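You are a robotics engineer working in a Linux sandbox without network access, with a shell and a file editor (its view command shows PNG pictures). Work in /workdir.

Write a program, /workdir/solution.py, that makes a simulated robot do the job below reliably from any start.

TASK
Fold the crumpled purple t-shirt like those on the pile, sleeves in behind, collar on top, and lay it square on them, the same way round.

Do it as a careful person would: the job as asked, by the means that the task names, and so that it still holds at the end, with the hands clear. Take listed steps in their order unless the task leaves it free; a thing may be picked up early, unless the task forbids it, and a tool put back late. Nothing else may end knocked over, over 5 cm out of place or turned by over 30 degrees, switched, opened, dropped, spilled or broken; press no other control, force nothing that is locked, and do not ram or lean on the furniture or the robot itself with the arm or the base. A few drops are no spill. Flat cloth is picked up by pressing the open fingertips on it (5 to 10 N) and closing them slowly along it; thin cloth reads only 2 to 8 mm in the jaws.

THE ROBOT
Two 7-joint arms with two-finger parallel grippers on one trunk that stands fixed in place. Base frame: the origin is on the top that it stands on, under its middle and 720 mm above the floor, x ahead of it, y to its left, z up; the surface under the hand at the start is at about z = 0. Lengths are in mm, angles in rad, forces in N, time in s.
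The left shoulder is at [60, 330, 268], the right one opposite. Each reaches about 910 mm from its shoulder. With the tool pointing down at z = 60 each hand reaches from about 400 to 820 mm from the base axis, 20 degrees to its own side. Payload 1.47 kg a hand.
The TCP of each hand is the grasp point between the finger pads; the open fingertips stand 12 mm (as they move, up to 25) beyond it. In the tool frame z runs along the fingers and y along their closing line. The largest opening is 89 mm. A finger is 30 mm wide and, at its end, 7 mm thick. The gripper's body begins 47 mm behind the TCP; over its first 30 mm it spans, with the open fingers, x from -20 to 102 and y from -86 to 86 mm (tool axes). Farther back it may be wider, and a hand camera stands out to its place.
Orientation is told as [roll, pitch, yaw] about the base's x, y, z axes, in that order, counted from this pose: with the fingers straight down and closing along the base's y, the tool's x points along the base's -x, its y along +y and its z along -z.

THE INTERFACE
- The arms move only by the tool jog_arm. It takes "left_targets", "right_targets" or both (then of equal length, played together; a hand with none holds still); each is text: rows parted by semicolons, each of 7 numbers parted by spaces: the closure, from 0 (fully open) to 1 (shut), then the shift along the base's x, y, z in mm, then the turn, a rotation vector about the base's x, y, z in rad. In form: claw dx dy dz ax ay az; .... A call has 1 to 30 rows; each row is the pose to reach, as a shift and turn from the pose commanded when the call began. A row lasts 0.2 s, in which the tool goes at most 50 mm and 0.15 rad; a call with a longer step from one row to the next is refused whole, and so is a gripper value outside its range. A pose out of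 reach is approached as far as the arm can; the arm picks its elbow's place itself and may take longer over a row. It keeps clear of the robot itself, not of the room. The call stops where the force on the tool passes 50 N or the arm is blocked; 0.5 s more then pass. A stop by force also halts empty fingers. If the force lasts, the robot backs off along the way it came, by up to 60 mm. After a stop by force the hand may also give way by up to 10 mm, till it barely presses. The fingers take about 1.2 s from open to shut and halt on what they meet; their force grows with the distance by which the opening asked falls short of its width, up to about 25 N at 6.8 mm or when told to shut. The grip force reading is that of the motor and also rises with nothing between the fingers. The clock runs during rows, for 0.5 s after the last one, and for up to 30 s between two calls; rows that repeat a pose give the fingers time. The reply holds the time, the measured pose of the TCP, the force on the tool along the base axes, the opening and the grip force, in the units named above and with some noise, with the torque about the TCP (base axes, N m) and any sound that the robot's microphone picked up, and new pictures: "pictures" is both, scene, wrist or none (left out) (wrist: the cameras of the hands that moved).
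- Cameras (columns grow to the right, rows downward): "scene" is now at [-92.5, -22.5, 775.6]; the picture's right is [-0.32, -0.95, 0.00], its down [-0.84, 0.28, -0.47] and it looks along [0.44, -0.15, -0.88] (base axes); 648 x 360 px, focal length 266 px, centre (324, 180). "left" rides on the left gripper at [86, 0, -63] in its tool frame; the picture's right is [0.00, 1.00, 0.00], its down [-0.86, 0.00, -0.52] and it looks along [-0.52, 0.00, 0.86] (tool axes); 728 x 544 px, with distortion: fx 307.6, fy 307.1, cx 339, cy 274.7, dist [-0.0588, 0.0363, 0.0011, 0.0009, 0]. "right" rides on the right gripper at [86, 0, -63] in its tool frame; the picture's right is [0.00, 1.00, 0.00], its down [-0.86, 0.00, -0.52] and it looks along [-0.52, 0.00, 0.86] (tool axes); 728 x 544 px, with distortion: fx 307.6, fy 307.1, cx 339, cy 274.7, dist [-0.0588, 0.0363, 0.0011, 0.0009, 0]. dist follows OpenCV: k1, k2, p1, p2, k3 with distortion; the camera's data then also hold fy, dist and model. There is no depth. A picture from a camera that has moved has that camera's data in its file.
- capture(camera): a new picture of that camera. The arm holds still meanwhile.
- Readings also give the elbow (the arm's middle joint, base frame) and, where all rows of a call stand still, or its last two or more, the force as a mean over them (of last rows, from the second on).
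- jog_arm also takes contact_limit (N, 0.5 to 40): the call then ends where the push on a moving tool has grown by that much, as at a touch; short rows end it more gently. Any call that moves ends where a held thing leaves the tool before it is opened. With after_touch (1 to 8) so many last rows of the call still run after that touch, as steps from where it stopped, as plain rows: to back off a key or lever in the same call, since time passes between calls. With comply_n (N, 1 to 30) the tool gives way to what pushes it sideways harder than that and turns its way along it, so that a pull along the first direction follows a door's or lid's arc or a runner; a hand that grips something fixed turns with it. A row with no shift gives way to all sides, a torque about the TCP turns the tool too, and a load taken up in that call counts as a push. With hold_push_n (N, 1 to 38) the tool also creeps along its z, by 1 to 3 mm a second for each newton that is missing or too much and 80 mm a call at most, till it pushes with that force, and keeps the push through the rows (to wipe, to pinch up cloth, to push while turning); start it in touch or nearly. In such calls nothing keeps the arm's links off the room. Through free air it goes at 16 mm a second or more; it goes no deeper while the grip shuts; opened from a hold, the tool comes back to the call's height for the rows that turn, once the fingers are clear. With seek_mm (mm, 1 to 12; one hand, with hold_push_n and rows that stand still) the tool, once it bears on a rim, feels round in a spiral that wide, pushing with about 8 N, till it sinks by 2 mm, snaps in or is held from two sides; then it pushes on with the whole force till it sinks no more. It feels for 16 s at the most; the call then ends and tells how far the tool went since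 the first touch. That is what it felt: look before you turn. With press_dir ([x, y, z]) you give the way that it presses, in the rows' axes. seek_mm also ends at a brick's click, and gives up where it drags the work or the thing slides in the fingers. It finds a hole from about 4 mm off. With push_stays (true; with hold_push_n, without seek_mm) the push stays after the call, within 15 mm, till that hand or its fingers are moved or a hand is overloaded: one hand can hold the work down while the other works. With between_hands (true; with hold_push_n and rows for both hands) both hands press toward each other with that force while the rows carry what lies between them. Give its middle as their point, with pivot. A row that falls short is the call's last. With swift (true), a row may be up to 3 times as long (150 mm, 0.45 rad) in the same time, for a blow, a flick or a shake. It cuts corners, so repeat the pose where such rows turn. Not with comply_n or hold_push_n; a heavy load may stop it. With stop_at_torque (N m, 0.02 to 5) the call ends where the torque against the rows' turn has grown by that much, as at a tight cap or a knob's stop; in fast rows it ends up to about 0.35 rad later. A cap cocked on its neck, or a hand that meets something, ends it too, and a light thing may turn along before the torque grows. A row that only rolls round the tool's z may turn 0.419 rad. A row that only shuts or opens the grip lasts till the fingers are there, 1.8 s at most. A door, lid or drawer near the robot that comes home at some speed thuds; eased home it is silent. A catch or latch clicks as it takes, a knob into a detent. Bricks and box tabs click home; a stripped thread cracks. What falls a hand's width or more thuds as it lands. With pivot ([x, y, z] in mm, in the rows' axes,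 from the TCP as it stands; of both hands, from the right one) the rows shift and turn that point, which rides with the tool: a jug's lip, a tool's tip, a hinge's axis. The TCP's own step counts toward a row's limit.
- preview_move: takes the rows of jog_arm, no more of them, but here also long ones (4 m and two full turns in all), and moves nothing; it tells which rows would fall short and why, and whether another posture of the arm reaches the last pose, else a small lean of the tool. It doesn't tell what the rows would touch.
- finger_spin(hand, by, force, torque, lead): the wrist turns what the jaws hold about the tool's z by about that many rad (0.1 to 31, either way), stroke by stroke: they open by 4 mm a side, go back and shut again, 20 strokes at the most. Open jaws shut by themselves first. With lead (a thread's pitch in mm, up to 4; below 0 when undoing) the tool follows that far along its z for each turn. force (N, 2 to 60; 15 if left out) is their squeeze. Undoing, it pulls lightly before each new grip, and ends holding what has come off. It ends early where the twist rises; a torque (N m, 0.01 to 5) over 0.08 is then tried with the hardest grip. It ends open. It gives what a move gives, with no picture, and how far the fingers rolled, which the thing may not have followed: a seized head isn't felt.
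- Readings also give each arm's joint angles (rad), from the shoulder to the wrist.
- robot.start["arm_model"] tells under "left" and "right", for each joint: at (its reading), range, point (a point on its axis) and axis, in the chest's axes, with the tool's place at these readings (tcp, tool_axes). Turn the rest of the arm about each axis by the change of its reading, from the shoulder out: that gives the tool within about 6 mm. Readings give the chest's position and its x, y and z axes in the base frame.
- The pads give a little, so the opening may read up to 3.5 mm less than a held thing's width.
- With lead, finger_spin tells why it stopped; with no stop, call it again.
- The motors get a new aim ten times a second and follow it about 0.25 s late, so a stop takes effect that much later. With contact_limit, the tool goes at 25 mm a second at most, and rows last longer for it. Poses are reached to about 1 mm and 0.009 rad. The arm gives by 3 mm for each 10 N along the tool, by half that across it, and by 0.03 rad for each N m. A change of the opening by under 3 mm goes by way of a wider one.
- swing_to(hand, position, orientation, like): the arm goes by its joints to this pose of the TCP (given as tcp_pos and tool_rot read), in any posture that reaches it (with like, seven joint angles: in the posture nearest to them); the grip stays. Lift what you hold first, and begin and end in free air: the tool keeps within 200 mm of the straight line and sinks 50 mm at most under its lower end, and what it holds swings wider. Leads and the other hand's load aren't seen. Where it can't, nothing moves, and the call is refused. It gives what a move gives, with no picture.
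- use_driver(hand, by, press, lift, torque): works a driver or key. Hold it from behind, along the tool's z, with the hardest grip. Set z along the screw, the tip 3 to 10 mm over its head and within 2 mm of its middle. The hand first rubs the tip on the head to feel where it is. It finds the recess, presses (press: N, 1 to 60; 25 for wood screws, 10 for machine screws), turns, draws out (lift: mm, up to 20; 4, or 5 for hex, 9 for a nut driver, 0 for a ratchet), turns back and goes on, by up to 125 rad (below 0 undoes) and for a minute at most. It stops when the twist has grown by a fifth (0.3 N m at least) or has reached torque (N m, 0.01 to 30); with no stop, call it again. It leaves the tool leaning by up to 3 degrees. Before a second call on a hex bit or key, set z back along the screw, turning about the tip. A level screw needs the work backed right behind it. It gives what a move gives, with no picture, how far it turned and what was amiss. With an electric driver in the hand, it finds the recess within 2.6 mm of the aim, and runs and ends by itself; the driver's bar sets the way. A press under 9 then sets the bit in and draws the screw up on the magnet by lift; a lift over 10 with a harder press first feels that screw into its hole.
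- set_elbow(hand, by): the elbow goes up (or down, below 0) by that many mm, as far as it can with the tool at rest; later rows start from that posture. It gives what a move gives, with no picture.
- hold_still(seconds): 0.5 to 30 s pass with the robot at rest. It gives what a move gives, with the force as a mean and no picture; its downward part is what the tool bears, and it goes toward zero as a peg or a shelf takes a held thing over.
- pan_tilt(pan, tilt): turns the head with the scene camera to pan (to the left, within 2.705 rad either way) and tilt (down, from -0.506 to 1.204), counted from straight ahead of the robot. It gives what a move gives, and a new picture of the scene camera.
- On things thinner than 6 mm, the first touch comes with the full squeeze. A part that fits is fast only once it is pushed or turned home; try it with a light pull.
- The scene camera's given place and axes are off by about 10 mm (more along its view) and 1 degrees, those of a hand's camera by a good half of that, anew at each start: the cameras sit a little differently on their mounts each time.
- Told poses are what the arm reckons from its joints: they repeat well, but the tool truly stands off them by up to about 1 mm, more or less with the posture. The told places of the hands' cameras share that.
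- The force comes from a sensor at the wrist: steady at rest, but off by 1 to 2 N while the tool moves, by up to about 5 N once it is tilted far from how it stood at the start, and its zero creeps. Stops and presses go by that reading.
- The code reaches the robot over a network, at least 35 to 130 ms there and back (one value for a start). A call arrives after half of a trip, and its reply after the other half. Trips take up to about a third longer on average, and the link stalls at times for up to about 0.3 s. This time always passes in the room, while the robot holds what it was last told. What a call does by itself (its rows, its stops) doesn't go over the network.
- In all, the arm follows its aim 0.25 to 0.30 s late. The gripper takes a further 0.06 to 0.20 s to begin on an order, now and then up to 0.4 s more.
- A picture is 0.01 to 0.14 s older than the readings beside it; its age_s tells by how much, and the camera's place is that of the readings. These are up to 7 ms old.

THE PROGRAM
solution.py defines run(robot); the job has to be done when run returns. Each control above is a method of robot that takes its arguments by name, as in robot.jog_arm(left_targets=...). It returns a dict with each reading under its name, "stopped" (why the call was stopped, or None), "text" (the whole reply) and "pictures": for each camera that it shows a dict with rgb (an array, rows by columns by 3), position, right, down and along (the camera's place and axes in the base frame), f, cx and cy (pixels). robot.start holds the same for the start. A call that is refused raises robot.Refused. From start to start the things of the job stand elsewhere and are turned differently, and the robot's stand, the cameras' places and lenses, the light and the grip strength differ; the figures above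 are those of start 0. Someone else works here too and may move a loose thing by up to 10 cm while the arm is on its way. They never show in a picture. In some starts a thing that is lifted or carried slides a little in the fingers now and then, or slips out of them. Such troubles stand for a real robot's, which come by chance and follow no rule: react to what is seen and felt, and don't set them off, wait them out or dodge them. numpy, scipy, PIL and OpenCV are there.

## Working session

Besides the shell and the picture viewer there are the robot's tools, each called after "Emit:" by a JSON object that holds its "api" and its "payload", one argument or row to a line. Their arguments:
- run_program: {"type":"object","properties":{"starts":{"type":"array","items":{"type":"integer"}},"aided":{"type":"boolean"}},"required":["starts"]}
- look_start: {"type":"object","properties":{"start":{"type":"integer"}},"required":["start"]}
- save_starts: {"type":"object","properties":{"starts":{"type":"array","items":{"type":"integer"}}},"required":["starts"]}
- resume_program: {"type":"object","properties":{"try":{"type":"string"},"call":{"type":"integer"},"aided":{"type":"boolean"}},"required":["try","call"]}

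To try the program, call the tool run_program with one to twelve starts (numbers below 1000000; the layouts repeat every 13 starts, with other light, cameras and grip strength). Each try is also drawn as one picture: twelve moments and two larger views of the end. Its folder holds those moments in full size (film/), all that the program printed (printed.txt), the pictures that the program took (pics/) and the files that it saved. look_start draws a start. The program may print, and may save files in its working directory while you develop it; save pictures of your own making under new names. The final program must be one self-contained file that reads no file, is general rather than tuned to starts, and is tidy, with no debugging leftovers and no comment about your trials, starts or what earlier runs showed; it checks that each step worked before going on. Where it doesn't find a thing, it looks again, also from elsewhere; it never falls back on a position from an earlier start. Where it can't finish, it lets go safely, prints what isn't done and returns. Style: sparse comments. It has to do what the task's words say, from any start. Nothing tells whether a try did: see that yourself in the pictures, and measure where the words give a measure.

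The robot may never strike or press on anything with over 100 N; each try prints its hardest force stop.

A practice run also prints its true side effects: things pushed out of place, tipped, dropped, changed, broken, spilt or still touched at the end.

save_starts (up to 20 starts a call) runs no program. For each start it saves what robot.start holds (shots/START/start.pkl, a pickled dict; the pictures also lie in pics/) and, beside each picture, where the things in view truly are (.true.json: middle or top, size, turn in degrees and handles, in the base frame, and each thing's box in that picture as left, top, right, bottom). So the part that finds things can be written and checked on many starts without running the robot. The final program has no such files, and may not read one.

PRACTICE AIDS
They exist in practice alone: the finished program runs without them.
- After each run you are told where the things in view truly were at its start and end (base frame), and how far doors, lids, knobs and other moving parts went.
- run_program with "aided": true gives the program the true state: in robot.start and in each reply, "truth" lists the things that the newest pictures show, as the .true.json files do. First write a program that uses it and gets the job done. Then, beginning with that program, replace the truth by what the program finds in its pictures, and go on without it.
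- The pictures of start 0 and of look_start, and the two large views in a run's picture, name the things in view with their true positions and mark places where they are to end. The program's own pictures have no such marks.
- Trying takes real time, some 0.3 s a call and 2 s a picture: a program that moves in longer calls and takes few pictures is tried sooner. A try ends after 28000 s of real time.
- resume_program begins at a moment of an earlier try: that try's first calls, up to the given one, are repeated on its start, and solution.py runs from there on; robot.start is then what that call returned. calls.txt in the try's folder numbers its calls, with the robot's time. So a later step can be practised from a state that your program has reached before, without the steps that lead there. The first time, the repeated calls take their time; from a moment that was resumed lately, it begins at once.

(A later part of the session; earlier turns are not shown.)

```bash
cd /workdir && wc -l src/*.py && cat src/a_arm.py
```

```text
  287 src/a_arm.py
  266 src/b_see.py
  181 src/c_plan.py
  392 src/d_job.py
   33 src/p1.py
   61 src/z_dbg.py
 1220 total
"""Spreads a crumpled t-shirt, folds it in half, then folds its sides under while laying it on the pile."""
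import itertools

import cv2
import numpy as np
from scipy.optimize import least_squares
from scipy.spatial.transform import Rotation

HANDS = ('left', 'right')
LEFT, RIGHT = 0, 1
BOTH = (LEFT, RIGHT)
SIDES = np.array([1.0, -1.0])
SHOULDERS = np.array([[60.0, 330, 268], [60, -330, 268]])
TIP, WRIST, WRIST_OFFSET, UPPER_ARM, FOREARM = 25, 272, 76, 297.7, 351.2
RADII = np.array([65, 65, 60, 70, 55, 55, 60, 50, 48, 40, 40, 32, 25])

# A hand's state: fingertip x, y, z, the bearing of its camera, and the lean (x, y) of its fingers.
ASIDE = np.array([[340, y, 330, 0, 0, 0] for y in (430, -430)], float)


class Failed(Exception):
    pass


def dot(a, b):
    return np.einsum('...i,...i', a, b)


def norm(a):
    return np.sqrt(dot(a, a))


def unit(a):
    return a / np.maximum(norm(a), 1e-9)[..., None]


def perp(a):
    return a[..., ::-1] * [-1, 1]


def heading(angle):
    return np.stack([np.cos(angle), np.sin(angle)], -1)


def bearing(a):
    return np.arctan2(a[..., 1], a[..., 0])


def wrap(angle):
    return (angle + np.pi) % (2 * np.pi) - np.pi


def join(*parts):
    """Stacks arrays side by side along their last axis, broadcasting the others."""
    parts = [np.atleast_1d(p) for p in parts]
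    shape = np.broadcast_shapes(*(p.shape[:-1] for p in parts))
    return np.concatenate([np.broadcast_to(p, shape + p.shape[-1:]) for p in parts], -1, dtype=float)


def column(a):
    return np.asarray(a)[..., None]


def excess(value, easy, limit):
    """0 up to easy, 1 at the limit."""
    return np.maximum((value - easy) / (limit - easy), 0) ** 2


def turn_about(axis, a, b):
    return np.arctan2(dot(np.cross(a, b), axis), dot(a, b))


class Arm:
    """Elbow-up postures of one arm for an array of states; the fingers lean further where the reach needs it."""

    def __init__(self, hand, state):
        tip, lean = state[..., :3], state[..., 4:]
        shoulder = SHOULDERS[hand]
        out = unit((tip - shoulder)[..., :2])
        for i in range(7):
            angle = column(norm(lean))
            z = join(lean * np.sinc(angle / np.pi), -np.cos(angle))
            wrist = tip - shoulder - WRIST * z
            u = join(-z[..., 2:] * out, column(dot(z[..., :2], out)))
            radius = dot(wrist[..., :2], out)
            if i < 6:
                more = np.maximum(norm(wrist - WRIST_OFFSET * u) - 585, 0) - np.maximum(220 - radius, 0)
                lean = lean + out * column(np.clip(more / 260, -0.3, 0.3))
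        for _ in range(3):
            joint = wrist - WRIST_OFFSET * u
            reach, radial = norm(joint), unit(joint[..., :2])
            pitch = np.arctan2(norm(joint[..., :2]), joint[..., 2])
            upper, fore = (np.arccos(np.clip((a * a + reach ** 2 - b * b) / (2 * a * reach), -1, 1))
                           for a, b in ((UPPER_ARM, FOREARM), (FOREARM, UPPER_ARM)))
            upper, fore = pitch - upper, pitch + fore + 0.2225
            f = join(radial * column(np.sin(fore)), column(np.cos(fore)))
            u = unit(f - z * column(dot(f, z)))
        x = join(heading(state[..., 3]), 0)
        x = x - column(dot(x, z) / (1 - z[..., 2])) * (z - [0, 0, 1])
        y = np.cross(z, x)
        twist = turn_about(f, join(perp(radial), 0), np.cross(f, z))
        bend, roll = np.arccos(np.clip(dot(f, z), -1, 1)), turn_about(z, u, x)
        sign = -SIDES[hand]
        self.joints = np.stack([sign * bearing(radial), upper - 0.1773, 0 * bend, fore - upper + 0.1773,
                                sign * twist, bend, sign * roll], -1)
        self.tcp, self.axes, self.extra_lean = tip - TIP * z, np.stack([x, y, z], -1), lean - state[..., 4:]
        elbow = UPPER_ARM * join(radial * column(np.sin(upper)), column(np.cos(upper)))
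        self.balls = shoulder + np.stack(
            [0 * z - [0, 0, 150], 0 * z, elbow / 2, elbow, joint - 235 * f, joint - 120 * f, joint, wrist + 30 * z,
             wrist + 110 * z, wrist + 165 * z + 35 * y, wrist + 165 * z - 35 * y, wrist + 175 * z + 75 * x,
             wrist + 240 * z], -2)
        pole = (norm(self.balls[..., 3:, :2]) - RADII[3:]).min(-1) - 55
        self.strain = (excess(reach, 590, 635) + excess(radius, 215, 175) + excess(np.abs(roll), 2.4, 2.9)
                       + excess(bend, 0.55, 0.2) + excess(np.abs(twist), 1.2, 2.2) + excess(pole, 45, 5)
                       + excess(norm(self.extra_lean), 0, 2.0))


def clash(left, right):
    gaps = [(norm(right.balls - left.balls[..., i:i + 1, :]) - RADII).min(-1) - r for i, r in enumerate(RADII)]
    return excess(np.min(gaps, 0), 55, 8)


def axis_of(left, right):
    """Bearing from the right hand to the left, on the branch where the arms don't cross."""
    return wrap(bearing(left - right) - np.pi / 2) + np.pi / 2


def two(left, right, z, cameras, lean=(0, 0)):
    """States of both hands; cameras are counted from the line between them, and close hands lean apart."""
    axis, span = axis_of(left, right), norm(left - right)
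    inward = sum(np.cos(c) * side < -0.5 for c, side in zip(cameras, SIDES))
    apart = column(np.clip((240 + 40 * inward - span) / 450, 0, 0.3)) * heading(axis)
    return np.stack([join(p, column(z), column(axis + c), lean - side * apart)
                     for p, c, side in zip((left, right), cameras, SIDES)], -2)


def one(hand, at, z, camera, lean=(0, 0)):
    """States with one hand at work and the other aside."""
    state = join(at, column(z), column(camera), lean)
    return np.stack([state if h == hand else np.broadcast_to(ASIDE[h], state.shape) for h in BOTH], -2)


def blend(a, b, t, hands):
    """States on the way from a to b; two hands turn together about their middle."""
    state = a + (b - a) * np.reshape(t, (-1,) + (1,) * max(a.ndim, b.ndim))
    if len(hands) == 2:
        ends = [(k[..., LEFT, :2], k[..., RIGHT, :2]) for k in np.broadcast_arrays(a, b)]
        axis, span = (np.multiply.outer(t, q - p) + p
                      for p, q in ([axis_of(*e) for e in ends], [norm(e[0] - e[1]) for e in ends]))
        half = column(span / 2) * heading(axis)
        state[..., :2] = state[..., :2].mean(-2, keepdims=True) + half[..., None, :] * SIDES[:, None]
    return state


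def effort(hands, keys, relief=None, pinch=True):
    """How hard it is to pass through these states; above about 1 a limit is near."""
    keys = np.broadcast_arrays(*keys)
    path = [keys[0][None]]
    for a, b in zip(keys, keys[1:]):
        path.append(blend(a, b, np.linspace(0, 1, 4 if np.abs(a - b).max() > 330 else 2)[1:], hands))
    path = np.concatenate(path)
    arms = [Arm(h, path[..., h, :] if h in hands else path[..., h, :].reshape(-1, 6)[0]) for h in BOTH]
    cost = clash(*arms)
    for h in hands:
        arm, state = arms[h], path[..., h, :]
        cost += arm.strain + (state[..., 2] < 75) * excess(norm(arm.extra_lean), 0.1, 0.75)
        cost[1:] += 9 * (np.abs(np.diff(arm.joints[..., 6], axis=0)) > np.pi)
        if relief:
            body = arm.balls[..., 9:12, :]
            cost += excess((body[..., 2] - RADII[9:12] - relief(body)).min(-1), 18, -2)
            cost += excess(state[..., 2] - relief(state), -10, -35)
        if pinch:
            cost[0] += excess(np.abs(arm.axes[0, ..., 2, 1]), 0.03, 0.3)
    return cost.max(0) + 0.3 * cost.mean(0)


def swing_path(hand, a, b, n):
    """States from a to b, round the arm's own base."""
    def polar(s):
        d = s[:2] - SHOULDERS[hand, :2]
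        return np.array([norm(d), bearing(d), s[2], wrap(s[3] - bearing(d)), s[4], s[5]])
    p = np.linspace(polar(a), polar(b), n + 1)
    return join(SHOULDERS[hand, :2] + p[:, :1] * heading(p[:, 1]), p[:, 2:3], p[:, 3:4] + p[:, 1:2], p[:, 4:])


class Body:
    """Moves the arms and keeps their newest readings."""
    DOWN = np.diag([-1.0, 1, -1])

    def __init__(self, robot):
        self.robot, self.now = robot, robot.start
        self.claws = [float(np.clip(1 - self.read(h, 'finger_gap') / 89, 0, 1)) for h in BOTH]

    def read(self, hand, name):
        return np.asarray(self.now[f'{HANDS[hand]}_{name}'], float)

    def call(self, name, **arguments):
        try:
            reply = getattr(self.robot, name)(**arguments)
        except self.robot.Refused as refusal:
            raise Failed(f'{name} was refused: {refusal}')
        if 'left_tcp_pos' in reply:
            self.now = reply
        return reply

    def axes(self, hand):
        return Rotation.from_euler('xyz', self.read(hand, 'tool_rot')).as_matrix() @ self.DOWN

    def state(self):
        rows = []
        for h in BOTH:
            x, _, z = self.axes(h).T
            level = x + x[2] / (1 - z[2]) * (z - [0, 0, 1])
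            rows.append([*(self.read(h, 'tcp_pos') + TIP * z), bearing(level),
                         *(unit(z[:2]) * np.arccos(np.clip(-z[2], -1, 1)))])
        return np.array(rows)

    def swing(self, hand, state):
        arm = Arm(hand, state)
        orientation = Rotation.from_matrix(arm.axes @ self.DOWN).as_euler('xyz')
        reply = self.call('swing_to', hand=HANDS[hand], position=arm.tcp.tolist(), orientation=orientation.tolist(),
                          like=np.clip(arm.joints, -3, 3).tolist())
        if reply['stopped']:
            raise Failed(f'a swing was stopped: {reply["stopped"]}')

    def settle(self, hands):
        """Brings the elbows back up where they have drifted."""
        for h, state in enumerate(self.state()):
            if h in hands and abs(self.read(h, 'joint angles')[2]) > 0.3:
                try:
                    self.swing(h, state)
                except Failed:
                    pass

    def travel(self, goal, detour=True):
        """Takes the empty hands to the goal through free air, one after the other."""
        now = self.state()
        left, right = (Arm(h, swing_path(h, now[h], goal[h], 10)[1:]) for h in BOTH)
        risks = [max(clash(left, Arm(RIGHT, r[RIGHT])).max(), clash(Arm(LEFT, l[LEFT]), right).max())
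                 for l, r in ((goal, now), (now, goal))]
        if min(risks) > 0.6 and detour:
            self.travel(ASIDE, False)
            return self.travel(goal, False)
        for h in BOTH if risks[0] <= risks[1] else BOTH[::-1]:
            way = norm(goal[h, :3] - now[h, :3]) + 270 * norm(goal[h, 4:] - now[h, 4:])
            if way > 8 or abs(wrap(goal[h, 3] - now[h, 3])) > 0.05:
                for state in swing_path(h, now[h], goal[h], int(way / 330) + 1)[1:]:
                    self.swing(h, state)

    def jog(self, hands, rows, **options):
        """Plays rows of (closure, tcp, axes) for each hand."""
        base = {h: (self.read(h, 'tcp_pos'), self.axes(h)) for h in hands}
        for first in range(0, len(rows[hands[0]]), 30):
            targets = {}
            for h in hands:
                part, (p0, r0) = rows[h][first:first + 30], base[h]
                targets[f'{HANDS[h]}_targets'] = ';'.join(
                    ' '.join(f'{v:.4f}' for v in (c, *(p - p0), *Rotation.from_matrix(r @ r0.T).as_rotvec()))
                    for c, p, r in part)
                self.claws[h], base[h] = part[-1][0], part[-1][1:]
            reply = self.call('jog_arm', **targets, **options)
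            if reply['stopped']:
                raise Failed(f'a move was stopped: {reply["stopped"]}')
            if 'hold_push_n' not in options and any(norm(self.read(h, 'tcp_pos') - base[h][0]) > 20 for h in hands):
                raise Failed('a move fell short')
        return reply

    def glide(self, hands, keys, claw=None, step=32, rest=0, **options):
        """Moves the hands together through the given states."""
        last, rows = self.state(), {h: [] for h in hands}
        last[:, 3] = keys[0][:, 3] + wrap(last[:, 3] - keys[0][:, 3])
        for key in keys:
            t = np.linspace(0, 1, 41)
            arms = [Arm(h, blend(last, key, t, hands)[:, h]) for h in hands]
            pace = np.max([np.maximum(norm(np.diff(a.tcp, axis=0)) / step,
                                      norm(np.diff(a.axes, axis=0).reshape(-1, 9)) / 0.16) for a in arms], 0)
            done = np.r_[0, np.cumsum(pace + 1e-6)]
            t = np.interp(np.linspace(0, done[-1], int(done[-1]) + 2)[1:], done, t)
            for h in hands:
                arm = Arm(h, blend(last, key, t, hands)[:, h])
                rows[h] += [(self.claws[h] if claw is None else claw, p, r) for p, r in zip(arm.tcp, arm.axes)]
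            last = key
        return self.jog(hands, {h: rows[h] + rows[h][-1:] * rest for h in hands}, **options)

    def grip(self, hands, closures, **options):
        return self.jog(hands, {h: [(c, self.read(h, 'tcp_pos'), self.axes(h)) for c in closures] for h in hands},
                        **options)
```

```bash
cd /workdir && cat src/b_see.py
```

```text
RES, X0, Y0, NX, NY = 2.0, -200.0, -800.0, 600, 850
OTHER, PURPLE, GREEN, YELLOW, PALE, DARK = range(1, 7)
GRID = (np.dstack(np.meshgrid(np.arange(NX), np.arange(NY), indexing='ij')) * RES + [X0, Y0]).astype(np.float32)

# The shirt's pattern: s runs across it, l toward the collar, from the middle of the neck points.
SHOULDER = [(0, -17), (30, -13), (56, 0), (148, -39)]
SLEEVE = [(148, -39), (267, -117), (212, -209)]
HALF_WIDTH, LENGTH, KEYCAP = 174, 467, -143
PILE_HALF, PILE_TOP = np.array([106.0, 119]), 41


class Pose:
    """A shirt's place on the table, or an array of places."""

    def __init__(self, at, angle):
        self.at, self.angle = np.asarray(at, float), angle
        self.l = heading(angle)
        self.s = -perp(self.l)

    def __call__(self, s, l):
        return self.at + column(s) * self.s + column(l) * self.l

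    def local(self, points):
        return (points - self.at) @ np.stack([self.s, self.l], 1)

    def shifted(self, s, l):
        return Pose(self(s, l), self.angle)


def project(pic, points):
    d = points - np.asarray(pic['position'], np.float32)
    x, y, z = (d @ np.asarray(pic[k], np.float32) for k in ('right', 'down', 'along'))
    x, y = x / np.maximum(z, 1), y / np.maximum(z, 1)
    k1, k2, p1, p2, _ = pic.get('dist', [0] * 5)
    r2 = np.minimum(x * x + y * y, 9)
    q = 1 + k1 * r2 + k2 * r2 * r2
    u = pic['f'] * (x * q + 2 * p1 * x * y + p2 * (r2 + 2 * x * x)) + pic['cx']
    v = pic.get('fy', pic['f']) * (y * q + p1 * (r2 + 2 * y * y) + 2 * p2 * x * y) + pic['cy']
    return np.where(column(z > 1), np.stack([u, v], -1), -1e4).astype(np.float32)


def colours(pic):
    rgb = cv2.GaussianBlur(pic['rgb'], (0, 0), 0.8).astype(np.float32) + 6
    a, b = np.log(rgb[..., 0] / rgb[..., 1]), np.log(rgb[..., 2] / rgb[..., 1])
    out = np.full(a.shape, OTHER, np.uint8)
    out[rgb.max(2) < 75] = DARK
    out[rgb.min(2) > 130] = PALE
    out[(b < -0.2) & (a > -0.03) & (a < -0.4 * b) & (rgb[..., 0] > 140)] = YELLOW
    out[(a < -0.04) & (b < -0.02) & (a + b < -0.15)] = GREEN
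    out[(a > 0.06) & (b > 0.18)] = PURPLE
    return out


def remounted(pic, error):
    """The picture with its camera turned (rad) and shifted (mm) along its own axes."""
    axes = np.array([pic['right'], pic['down'], pic['along']]).T
    right, down, along = (axes @ Rotation.from_rotvec(error[:3]).as_matrix()).T
    return dict(pic, right=right, down=down, along=along, position=pic['position'] + axes @ error[3:])


def features(pic):
    """Distinct spots of a picture: their rays in the camera's axes and their descriptors."""
    spots, descriptors = cv2.SIFT_create(2000, contrastThreshold=0.01).detectAndCompute(
        cv2.cvtColor(pic['rgb'], cv2.COLOR_RGB2GRAY), None)
    lens = np.array([[pic['f'], 0, pic['cx']], [0, pic['fy'], pic['cy']], [0, 0, 1]])
    flat = cv2.undistortPoints(np.array([[spot.pt] for spot in spots]), lens, np.array(pic['dist'], float))
    return unit(join(flat[:, 0], 1)), descriptors


def misfit(pics, rays):
    """The angles by which the rays of matched spots in two pictures fail to meet."""
    u, v = (r @ [p['right'], p['down'], p['along']] for p, r in zip(pics, rays))
    base = np.subtract(pics[0]['position'], pics[1]['position'])
    return np.cross(u, v) @ base / (np.hypot(norm(np.cross(u, base)), norm(np.cross(v, base))) + 1e-6)


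def mount_errors(shots):
    """How each hand camera really sits on its mount, from (hand, picture) pairs of a still scene."""
    found, pairs = [features(pic) for _, pic in shots], []
    for i, j in itertools.combinations(range(len(shots)), 2):
        matches = cv2.BFMatcher().knnMatch(found[i][1], found[j][1], k=2)
        m, n = np.array([(a.queryIdx, a.trainIdx) for a, b in matches if a.distance < 0.7 * b.distance],
                        int).reshape(-1, 2).T
        rays = np.array([found[i][0][m], found[j][0][n]])
        rays = rays[:, (np.abs(misfit((shots[i][1], shots[j][1]), rays)) < 0.08) & (norm(rays[0] - rays[1]) > 0.05)]
        if rays.shape[1] > 10:
            pairs.append((i, j, rays[:, ::rays.shape[1] // 80 + 1]))
    usual = np.array([0.01, 0.01, 0.01, 4, 4, 10])

    def residuals(x, noise):
        pics = [remounted(pic, x.reshape(2, 6)[hand] * usual) for hand, pic in shots]
        r = np.concatenate([[0]] + [misfit((pics[i], pics[j]), rays) for i, j, rays in pairs]) / noise
        return np.r_[np.sign(r) * np.sqrt(np.log1p(r * r)), x]

    x = np.zeros(12)
    for noise in (0.012, 0.005, 0.002):
        x = least_squares(residuals, x, args=(noise,), max_nfev=15).x
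    return x.reshape(2, 6) * usual


def morph(mask, operation, mm):
    size = 2 * int(mm / RES) + 1
    kernel = cv2.getStructuringElement(cv2.MORPH_ELLIPSE, (size, size))
    return cv2.morphologyEx(mask.astype(np.uint8), operation, kernel) > 0


def depth_in(mask):
    """Distance to the mask's edge, negative outside."""
    inside, outside = (cv2.distanceTransform(m.astype(np.uint8), cv2.DIST_L2, 5) for m in (mask, ~mask))
    return RES * (inside - outside)


def pieces(mask, least):
    """Connected parts of at least that area, the largest first."""
    _, labels, stats, _ = cv2.connectedComponentsWithStats(mask.astype(np.uint8))
    return [labels == i for i in np.argsort(-stats[:, 4]) if i and stats[i, 4] * RES ** 2 > least]


def sample(field, points):
    i = np.clip(np.rint((points[..., 0] - X0) / RES).astype(int), 0, NX - 1)
    j = np.clip(np.rint((points[..., 1] - Y0) / RES).astype(int), 0, NY - 1)
    return field[i, j]


def hull_mask(points):
    mask = np.zeros((NX, NY), np.uint8)
    corners = np.rint((points - [X0, Y0]) / RES).astype(np.int32)[:, ::-1]
    return cv2.fillConvexPoly(mask, cv2.convexHull(np.ascontiguousarray(corners)), 1) > 0


def box(pose, half):
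    return pose(half[0] * np.array([1, 1, -1, -1]), half[1] * np.array([1, -1, -1, 1]))


def patch(levels, widths):
    """Points (s, l) that cover a figure with these half widths at these rising values of l."""
    l = np.linspace(levels[0], levels[-1], 7)
    return np.outer(np.interp(l, levels, widths), np.linspace(-1, 1, 7)).reshape(-1, 1), np.repeat(l, 7)[:, None]


class View:
    """A picture's colours as seen from above, laid out on the level z."""

    def __init__(self, pic, z):
        self.z, self.eye = z, np.asarray(pic['position'])
        uv = project(pic, np.dstack([GRID, np.full((NX, NY), z, np.float32)]))
        self.kind = cv2.remap(colours(pic), uv, None, cv2.INTER_NEAREST)
        self.blind = (self.kind == 0) | morph(self.kind == DARK, cv2.MORPH_OPEN, 8)
        self.cloth = morph(self.kind == PURPLE, cv2.MORPH_OPEN, 2)
        printed = morph((self.kind == YELLOW) | (self.kind == PALE), cv2.MORPH_CLOSE, 8)
        for part in pieces(self.cloth, 3000):
            self.cloth |= printed & hull_mask(GRID[part])
        self.cloth = morph(self.cloth, cv2.MORPH_CLOSE, 6)

    def hide(self, pile):
        """Blanks what the pile covers."""
        foot = box(pile, PILE_HALF + 14)
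        top = self.eye[:2] + (foot - self.eye[:2]) * (self.eye[2] - self.z) / (self.eye[2] - PILE_TOP)
        covered = hull_mask(np.vstack([foot, top]))
        self.cloth, self.blind = self.cloth & ~covered, self.blind | covered
        return self

    def field(self):
        return np.where(self.cloth, 1, np.where(self.blind, 0, -1)).astype(np.float32)

    def prints(self):
        """The poses of the whole keycaps on the cloth; their lettering lies away from the collar."""
        yellow = morph(morph(self.cloth & (self.kind == YELLOW), cv2.MORPH_OPEN, 2), cv2.MORPH_CLOSE, 30)
        white = GRID[self.cloth & (self.kind != PURPLE)]
        poses = []
        for key in (GRID[p].mean(0) for p in pieces(yellow, 3500)):
            letters = white[np.abs(norm(white - key) - 79) < 21]
            if len(letters) > 50:
                poses.append(Pose(key, bearing(key - letters.mean(0))))
        return poses


def outline(*parts):
    """Points, outward normals and weights along the right half's polylines and their mirror images."""
    rows = []
    for line, weight in parts:
        for a, b in zip(np.array(line[:-1], float), np.array(line[1:], float)):
            n = int(norm(b - a) / 12) + 1
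            rows += [[*(a + (b - a) * (i + 0.5) / n), *perp(unit(b - a)), weight] for i in range(n)]
    return np.vstack([rows, np.array(rows) * [-1, 1, -1, 1, 1]])


def match(field, shape, guess, span, turn, slack):
    """The pose near the guess at which the shape lies best on the edges of the field, and how well."""
    pose, near_edge = guess, np.abs(depth_in(field > 0)) < 40
    for step, slack, span, turn in ((8.0, 10, span, turn), (2.0, slack, 10, 0.07)):
        soft = cv2.GaussianBlur(field, (0, 0), 0.6 * slack / RES + 0.5)
        shifts = np.arange(-span, span + 0.1, step)
        places = pose.at + np.stack(np.meshgrid(shifts, shifts), -1).reshape(-1, 1, 2)
        if span > 60:
            places = places[sample(near_edge, places[:, 0])]
        best = -9
        for angle in pose.angle + np.arange(-turn, turn + 1e-6, step / 150):
            inside, outside = (Pose((0, 0), angle)(*(shape[:, :2] + k * (slack + 2) * shape[:, 2:4]).T) for k in (-1, 1))
            score = (sample(soft, places + inside) - sample(soft, places + outside)) @ shape[:, 4] / shape[:, 4].sum() / 2
            if score.max() > best:
                best, found = score.max(), Pose(places[score.argmax(), 0], angle)
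        pose = found
    return pose, best


def edge_line(points, half):
    """Slope, height and roughness of the line that bounds the points (s, l) from above, over s within half."""
    across = np.linspace(-half, half, 15)
    tops = np.array([points[np.abs(points[:, 0] - s) < 4, 1].max(initial=-999) for s in across])
    slope = np.median((tops[7:] - tops[:8]) / half)
    height = np.median(tops - slope * across)
    return slope, height, np.sort(np.abs(tops - slope * across - height))[-3]


def find_pile(view):
    """The pile's pose and the quality of the fit: a rectangle about a keycap."""
    shape = outline(([(0, 109), (75, 106)], 1), ([(103, 80), (97, -85)], 1), ([(70, -111), (0, -114)], 1))
    fits = [match(view.field(), shape, key.shifted(0, 28), 24, 0.3, 5) for key in view.prints()]
    return max(fits, key=lambda fit: fit[1], default=(None, 0))


def find_shoulders(view):
    """The pose of a shirt whose shoulders and sleeves lie open, or None."""
    points, shape = GRID[view.cloth], outline((SHOULDER, 2), (SLEEVE[:2], 1))
    guess = Pose((points.min(0) + points.max(0)) / 2, 0)
    pose = match(view.field(), shape, guess, np.ptp(points, axis=0).max() / 2, np.pi, 3)[0]
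    depth = depth_in(view.cloth)
    edge = pose(*shape[:, :2].T)
    astray = (np.abs(sample(depth, edge)) > 12) & ~sample(view.blind, edge)
    chest = sample(depth, pose(*patch((-170, -75), (150, 150))))
    print('shoulders', astray.mean(), chest.min(), len(points)*4)
    return pose if astray.mean() < 0.12 and chest.min() > -5 else None


def find_half(view):
    """The pose of a shirt that lies neatly folded in half, face up, and the l of its fold and of its top, or None."""
    points = GRID[view.cloth]
    for key in view.prints():
        for _ in range(2):
            slope, depth, rough = edge_line(Pose(key.at, key.angle + np.pi).local(points), 140)
            key = Pose(key.at, key.angle + np.arctan(slope))
        pose, fold = key.shifted(0, -KEYCAP), KEYCAP - depth
        s, l = pose.local(points).T
        top, band = l[np.abs(s) < 110].max(), s[np.abs(l - fold - 25) < 8]
        print('half', fold, top, rough, band.min(initial=0), band.max(initial=0), s.min(), s.max())
        if (rough < 9 and abs(top - fold - 2 * PILE_HALF[1]) < 24 and -20 < top < 20
                and min(band.max(initial=0), -band.min(initial=0)) > HALF_WIDTH - 25):
            return pose, fold, top
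    return None


def pinch_point(points, corner):
    return points[norm(points - corner) < 34].mean(0).astype(float)


def loose_ends(points):
    """Places to pinch on the outline, the thinnest and most outlying first."""
    middle, ends = points.mean(0), []
    hull = cv2.convexHull(points)[:, 0]
    for p in sorted(hull, key=lambda p: (norm(points - p) < 45).sum() * RES ** 2 / 25 - norm(p - middle)):
        if all(norm(p - q) > 70 for q in ends):
            ends.append(p)
    return [pinch_point(points, p) for p in ends]
```

```bash
cd /workdir && cat src/c_plan.py
```

```text
SHOULDER_PINCH, SIDE_PINCH, HEM_TARGET = (138, -51), 103, -18
TRAIL = patch((-570, -420, -150, 0), (30, 90, 80, 15))
SPREAD = (np.array([[-1], [1]]) * [228, 189, 150, 140, 70, 0, 90]).reshape(-1, 1), np.tile(
    [-135, -223, -280, -350, -345, -300, -260], 2)[:, None]
HALVED, SLEEVES = patch((-250, 0), (174, 174)), patch((-205, -120, -50), (212, 262, 174))
TURNS = np.array(list(itertools.product((1, -1), (np.pi / 2, -np.pi / 2), (np.pi / 2, -np.pi / 2))))
GRIPS = np.array([(way, *cameras) for way in (1, -1) for cameras in ((0, np.pi), (0, 0), (np.pi, np.pi))])
SIDE_GRIPS = np.array([(side, *grip) for side in (1, -1) for grip in GRIPS])


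class Room:
    """Where cloth may lie: on the table, clear of the robot, the pile and whatever else is there."""

    def __init__(self, table, things, pile):
        self.inside, self.clear = depth_in(table), -depth_in(things)
        self.off_pile = -depth_in(hull_mask(box(pile, PILE_HALF)))

    def relief(self, points):
        return PILE_TOP * (sample(self.off_pile, points) < 25)

    def cost(self, firm, loose):
        """Firm points must lie flat and free; loose ones may droop over an edge or touch something."""
        costs = (excess(sample(self.inside, firm), 10, -35) + excess(sample(self.clear, firm), 30, -3)
                 + excess(sample(self.off_pile, firm), 40, 3),
                 excess(sample(self.inside, loose), 10, -90) + excess(sample(self.clear, loose), 25, -30)
                 + np.clip((35 - sample(self.off_pile, loose)) / 60, 0, 1))
        return sum(c.max(0) + c.mean(0) for c in costs)

    def drop_risk(self, a, b):
        """Penalises carrying cloth beyond the table's edge, or against the robot's own pole."""
        way = np.linspace(*np.broadcast_arrays(a, b), 5)
        return (excess(sample(self.inside, way), 20, -120) + excess(norm(way), 130, 65)).max(0)


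def awkward(a, b):
    """A rough measure of how hard it is to pinch these two points."""
    def cost(*points):
        reach = [norm(p - shoulder[:2]) for p, shoulder in zip(points, SHOULDERS)]
        return (sum(excess(r, 600, 790) + excess(r, 260, 170) for r in reach)
                + excess(unit(points[LEFT] - points[RIGHT])[..., 1], 0.3, -0.5))
    return np.minimum(cost(a, b), cost(b, a)) + sum(excess(p[..., 0], 160, 60) for p in (a, b))


def search(ground, strain, choices, rough):
    """The least sum of ground(place) and strain(place, *choice), its place and its choice; rough guesses the strain."""
    rng = np.random.default_rng(0)
    x = rng.uniform([80, -700, -np.pi], [800, 700, np.pi], (12000, 3))
    place = Pose(x[:, :2], x[:, 2])
    x = np.repeat(x[np.argsort(ground(place) + rough(place))[:400]], 3, 0)
    pick = rng.integers(len(choices), size=len(x))
    for scale in (45, 30, 20, 12, 6, 0):
        place = Pose(x[:, :2], x[:, 2])
        cost = ground(place) + strain(place, *choices[pick].T)
        best = np.repeat(np.argsort(cost)[:25], 14)
        fresh = np.arange(len(best)) % 14 > 0
        x = x[best] + column(fresh) * rng.normal(size=(len(best), 3)) * [scale, scale, scale / 250]
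        pick = np.where(fresh & (rng.random(len(x)) < 0.2), rng.integers(len(choices), size=len(x)), pick[best])
    return cost.min(), Pose(x[0, :2], x[0, 2]), choices[pick[0]]


def viewpoint(points, z, height, avoid=None, hands=BOTH):
    """The hand and the states from which its camera sees these points best."""
    middle = (points.min(0) + points.max(0)) / 2
    camera, slant = (g.ravel() for g in np.meshgrid(np.arange(36) * np.pi / 18, (0, 0.2, 0.4, 0.6)))
    ahead, lean = heading(camera), 0.26 + slant
    back = height * np.tan(slant) + 86 * np.cos(lean) - 88 * np.sin(lean)
    level = z + height - 86 * np.sin(lean) - 88 * np.cos(lean)
    cost = excess(np.abs((points - middle) @ ahead.T).max(0) / height, 0.3, 0.55) + slant
    if avoid is not None:
        cost = cost + 2 * (np.cos(camera - avoid) > -0.3)
    choices = []
    for h in hands:
        state = one(h, middle - column(back) * ahead, level, camera, column(lean) * ahead)
        total = cost + effort((h,), [state], pinch=False) + excess(norm(Arm(h, state[:, h]).extra_lean), 0, 0.15)
        total += norm(middle - SHOULDERS[h, :2]) / 2000
        choices.append((total.min(), h, state[total.argmin()]))
    return min(choices, key=lambda choice: choice[0])[1:]


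def either(way, a, b, z, cameras, lean=(0, 0), ease=0):
    """States with the left hand at a and the right at b, or the reverse; ease turns them toward side by side."""
    middle, half = (a + b) / 2, column(way) * (a - b) / 2
    skew = axis_of(half, -half) - np.pi / 2
    half = column(norm(half)) * heading(np.pi / 2 + skew - ease * (skew - np.clip(skew, -0.6, 0.6)))
    return two(middle + half, middle - half, z, cameras, lean)


def bent(place, s, l, bend):
    """Points of a trail that bows sideways."""
    return place(s - 4 * bend * l / 570 * (1 + l / 570), l)


def trail_keys(hand, end, z, middle, place, camera, bend):
    """One hand lifts the shirt by an end until it hangs free, and lays it down in a line."""
    def key(at, z):
        swung = wrap(bearing(at - SHOULDERS[hand, :2]) - bearing(end - SHOULDERS[hand, :2]))
        return one(hand, at, z, camera + swung)
    return ([key(end, z), key((end + middle) / 2, max(z, 200)), key(middle, 600)]
            + [key(bent(place, 0, l, bend), z) for l, z in ((-570, 600), (-560, 540), (-370, 355), (-185, 185), (0, 18))])


def spread_keys(ends, middle, span, landing, place, way, *cameras):
    """Both hands lift the shirt by two ends, and lay it down as a sheet."""
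    centre, half = (ends[0] + ends[1]) / 2, (ends[0] - ends[1]) / 2
    across = np.where(place.s[..., 1] < 0, -span / 2, span / 2)
    lift = [either(way, at + k * half, at - k * half, z, cameras, ease=ease)
            for at, k, z, ease in ((centre, 1, 0, 0), ((centre + middle) / 2, 0.97, 200, 0.5), (middle, 0.97, 460, 1))]
    return lift + [two(place(across, l), place(-across, l), z, cameras)
                   for l, z in ((-365, 460), (-365, 375), (-325, 310), (-landing, landing + 18))]


def shoulder_pinch(place, spots, room):
    """The effort of pinching the two spots (s, l) of a shirt laid at each of these places."""
    a, b = (place(*spot)[..., None, :] for spot in spots)
    return effort(BOTH, [either(GRIPS[:, 0], a, b, 0, GRIPS.T[1:])], room.relief).min(-1)


def half_keys(shirt, face, place, way, *cameras):
    """Both hands lift the shirt by its shoulders, lay its lower half face down and bring the collar back over it."""
    s, l = SHOULDER_PINCH

    def key(pose, way, l, z, lean=0.0, ease=0):
        return either(way, pose(s, l), pose(-s, l), z, cameras, -lean * pose.l, ease)
    lay = ((-55, 475), (-55, 431), (-125, 381), (-208, 245), (-293, 165), (-130, 50, 0.25), (l, 14, 0.35))
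    return ([key(shirt, way, *k) for k in ((l, 0), (-110, 180, 0, 0.5), (-230, 475, 0, 1))]
            + [key(place, way * face, *k) for k in lay])


def side_keys(shirt, fold, z, target, side, way, *cameras):
    """Both hands lift the halved shirt along one side's crease; laid down to and fro, both sides end underneath."""
    def key(pose, s, z, ease=0):
        return either(way, pose(side * s, -48), pose(side * s, fold + 22), z, cameras, ease=ease)
    lay = ((80, 400), (80, 370), (-148, 156), (128, 16))
    return ([key(shirt, *k) for k in ((SIDE_PINCH, z), (90, z + 100), (0, PILE_TOP + 400, 1))]
            + [key(target, s, PILE_TOP + height) for s, height in lay])


def push_keys(hand, pile, axis, distance):
    """The open fingers push the pile along one of its own axes."""
    way = column(np.sign(distance)) * (pile.s, pile.l)[axis]
    touch = pile.at - way * (PILE_HALF[axis] + 15)
    return [one(hand, touch + way * column(d), -6, bearing(-way)) for d in (-30, np.abs(distance))]


def push_cost(hand, pile, axis, distance):
    keys = push_keys(hand, pile, axis, distance)
    slant = sum(excess(np.abs(Arm(hand, key[..., hand, :]).axes[..., 2, 1]), 0.03, 0.14) for key in keys)
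    return np.where(np.abs(distance) < 1, 0, effort((hand,), keys, pinch=False) + slant + 0.1)


def plan_dock(pile, table, things):
    """The pushes (axis, distance) that bring the pile where both hands can fold onto it; none if they can already."""
    def folding(at):
        target = Pose(at[:, None], pile.angle).shifted(0, PILE_HALF[1])
        return effort(BOTH, side_keys(target, -240, 0, target, *SIDE_GRIPS.T)[3:], pinch=False).min(-1)

    best = (folding(pile.at[None])[0] - 1.0, [])
    if best[0] < 0:
        return []
    inside, clear = depth_in(table), -depth_in(things)
    steps = np.arange(-450, 451, 30.0)
    for order in ((0, 1), (1, 0)):
        shifts = np.array(list(itertools.product(steps, steps)))
        stops = [pile.shifted(*(shifts * k).T) for k in ((0, 0), np.eye(2)[order[0]], (1, 1))]
        s, l = patch(PILE_HALF[1] * np.array([-1, 1]), PILE_HALF[:1].repeat(2))
        swept = np.concatenate([Pose(a.at + t * (b.at - a.at), pile.angle)(s, l)
                                for a, b in zip(stops, stops[1:]) for t in (0.35, 0.7, 1)])
        cost = (excess(sample(inside, swept), 0, -20) + excess(sample(clear, swept), 35, 5)).max(0)
        cost += np.abs(shifts).sum(1) / 800
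        keep = np.argsort(cost)[:150]
        cost, shifts, stops = cost[keep], shifts[keep], [Pose(stop.at[keep], pile.angle) for stop in stops]
        for axis, *legs in zip(order, stops, stops[1:]):
            for start, sign in zip(legs, (1, -1)):
                cost += np.min([push_cost(h, start, axis, sign * shifts[:, axis]) for h in BOTH], 0)
        cost += folding(stops[-1].at)
        if cost.min() < best[0]:
            best = (cost.min(), [(axis, shifts[cost.argmin(), axis]) for axis in order if shifts[cost.argmin(), axis]])
    print('dock', best)
    return best[1]
```

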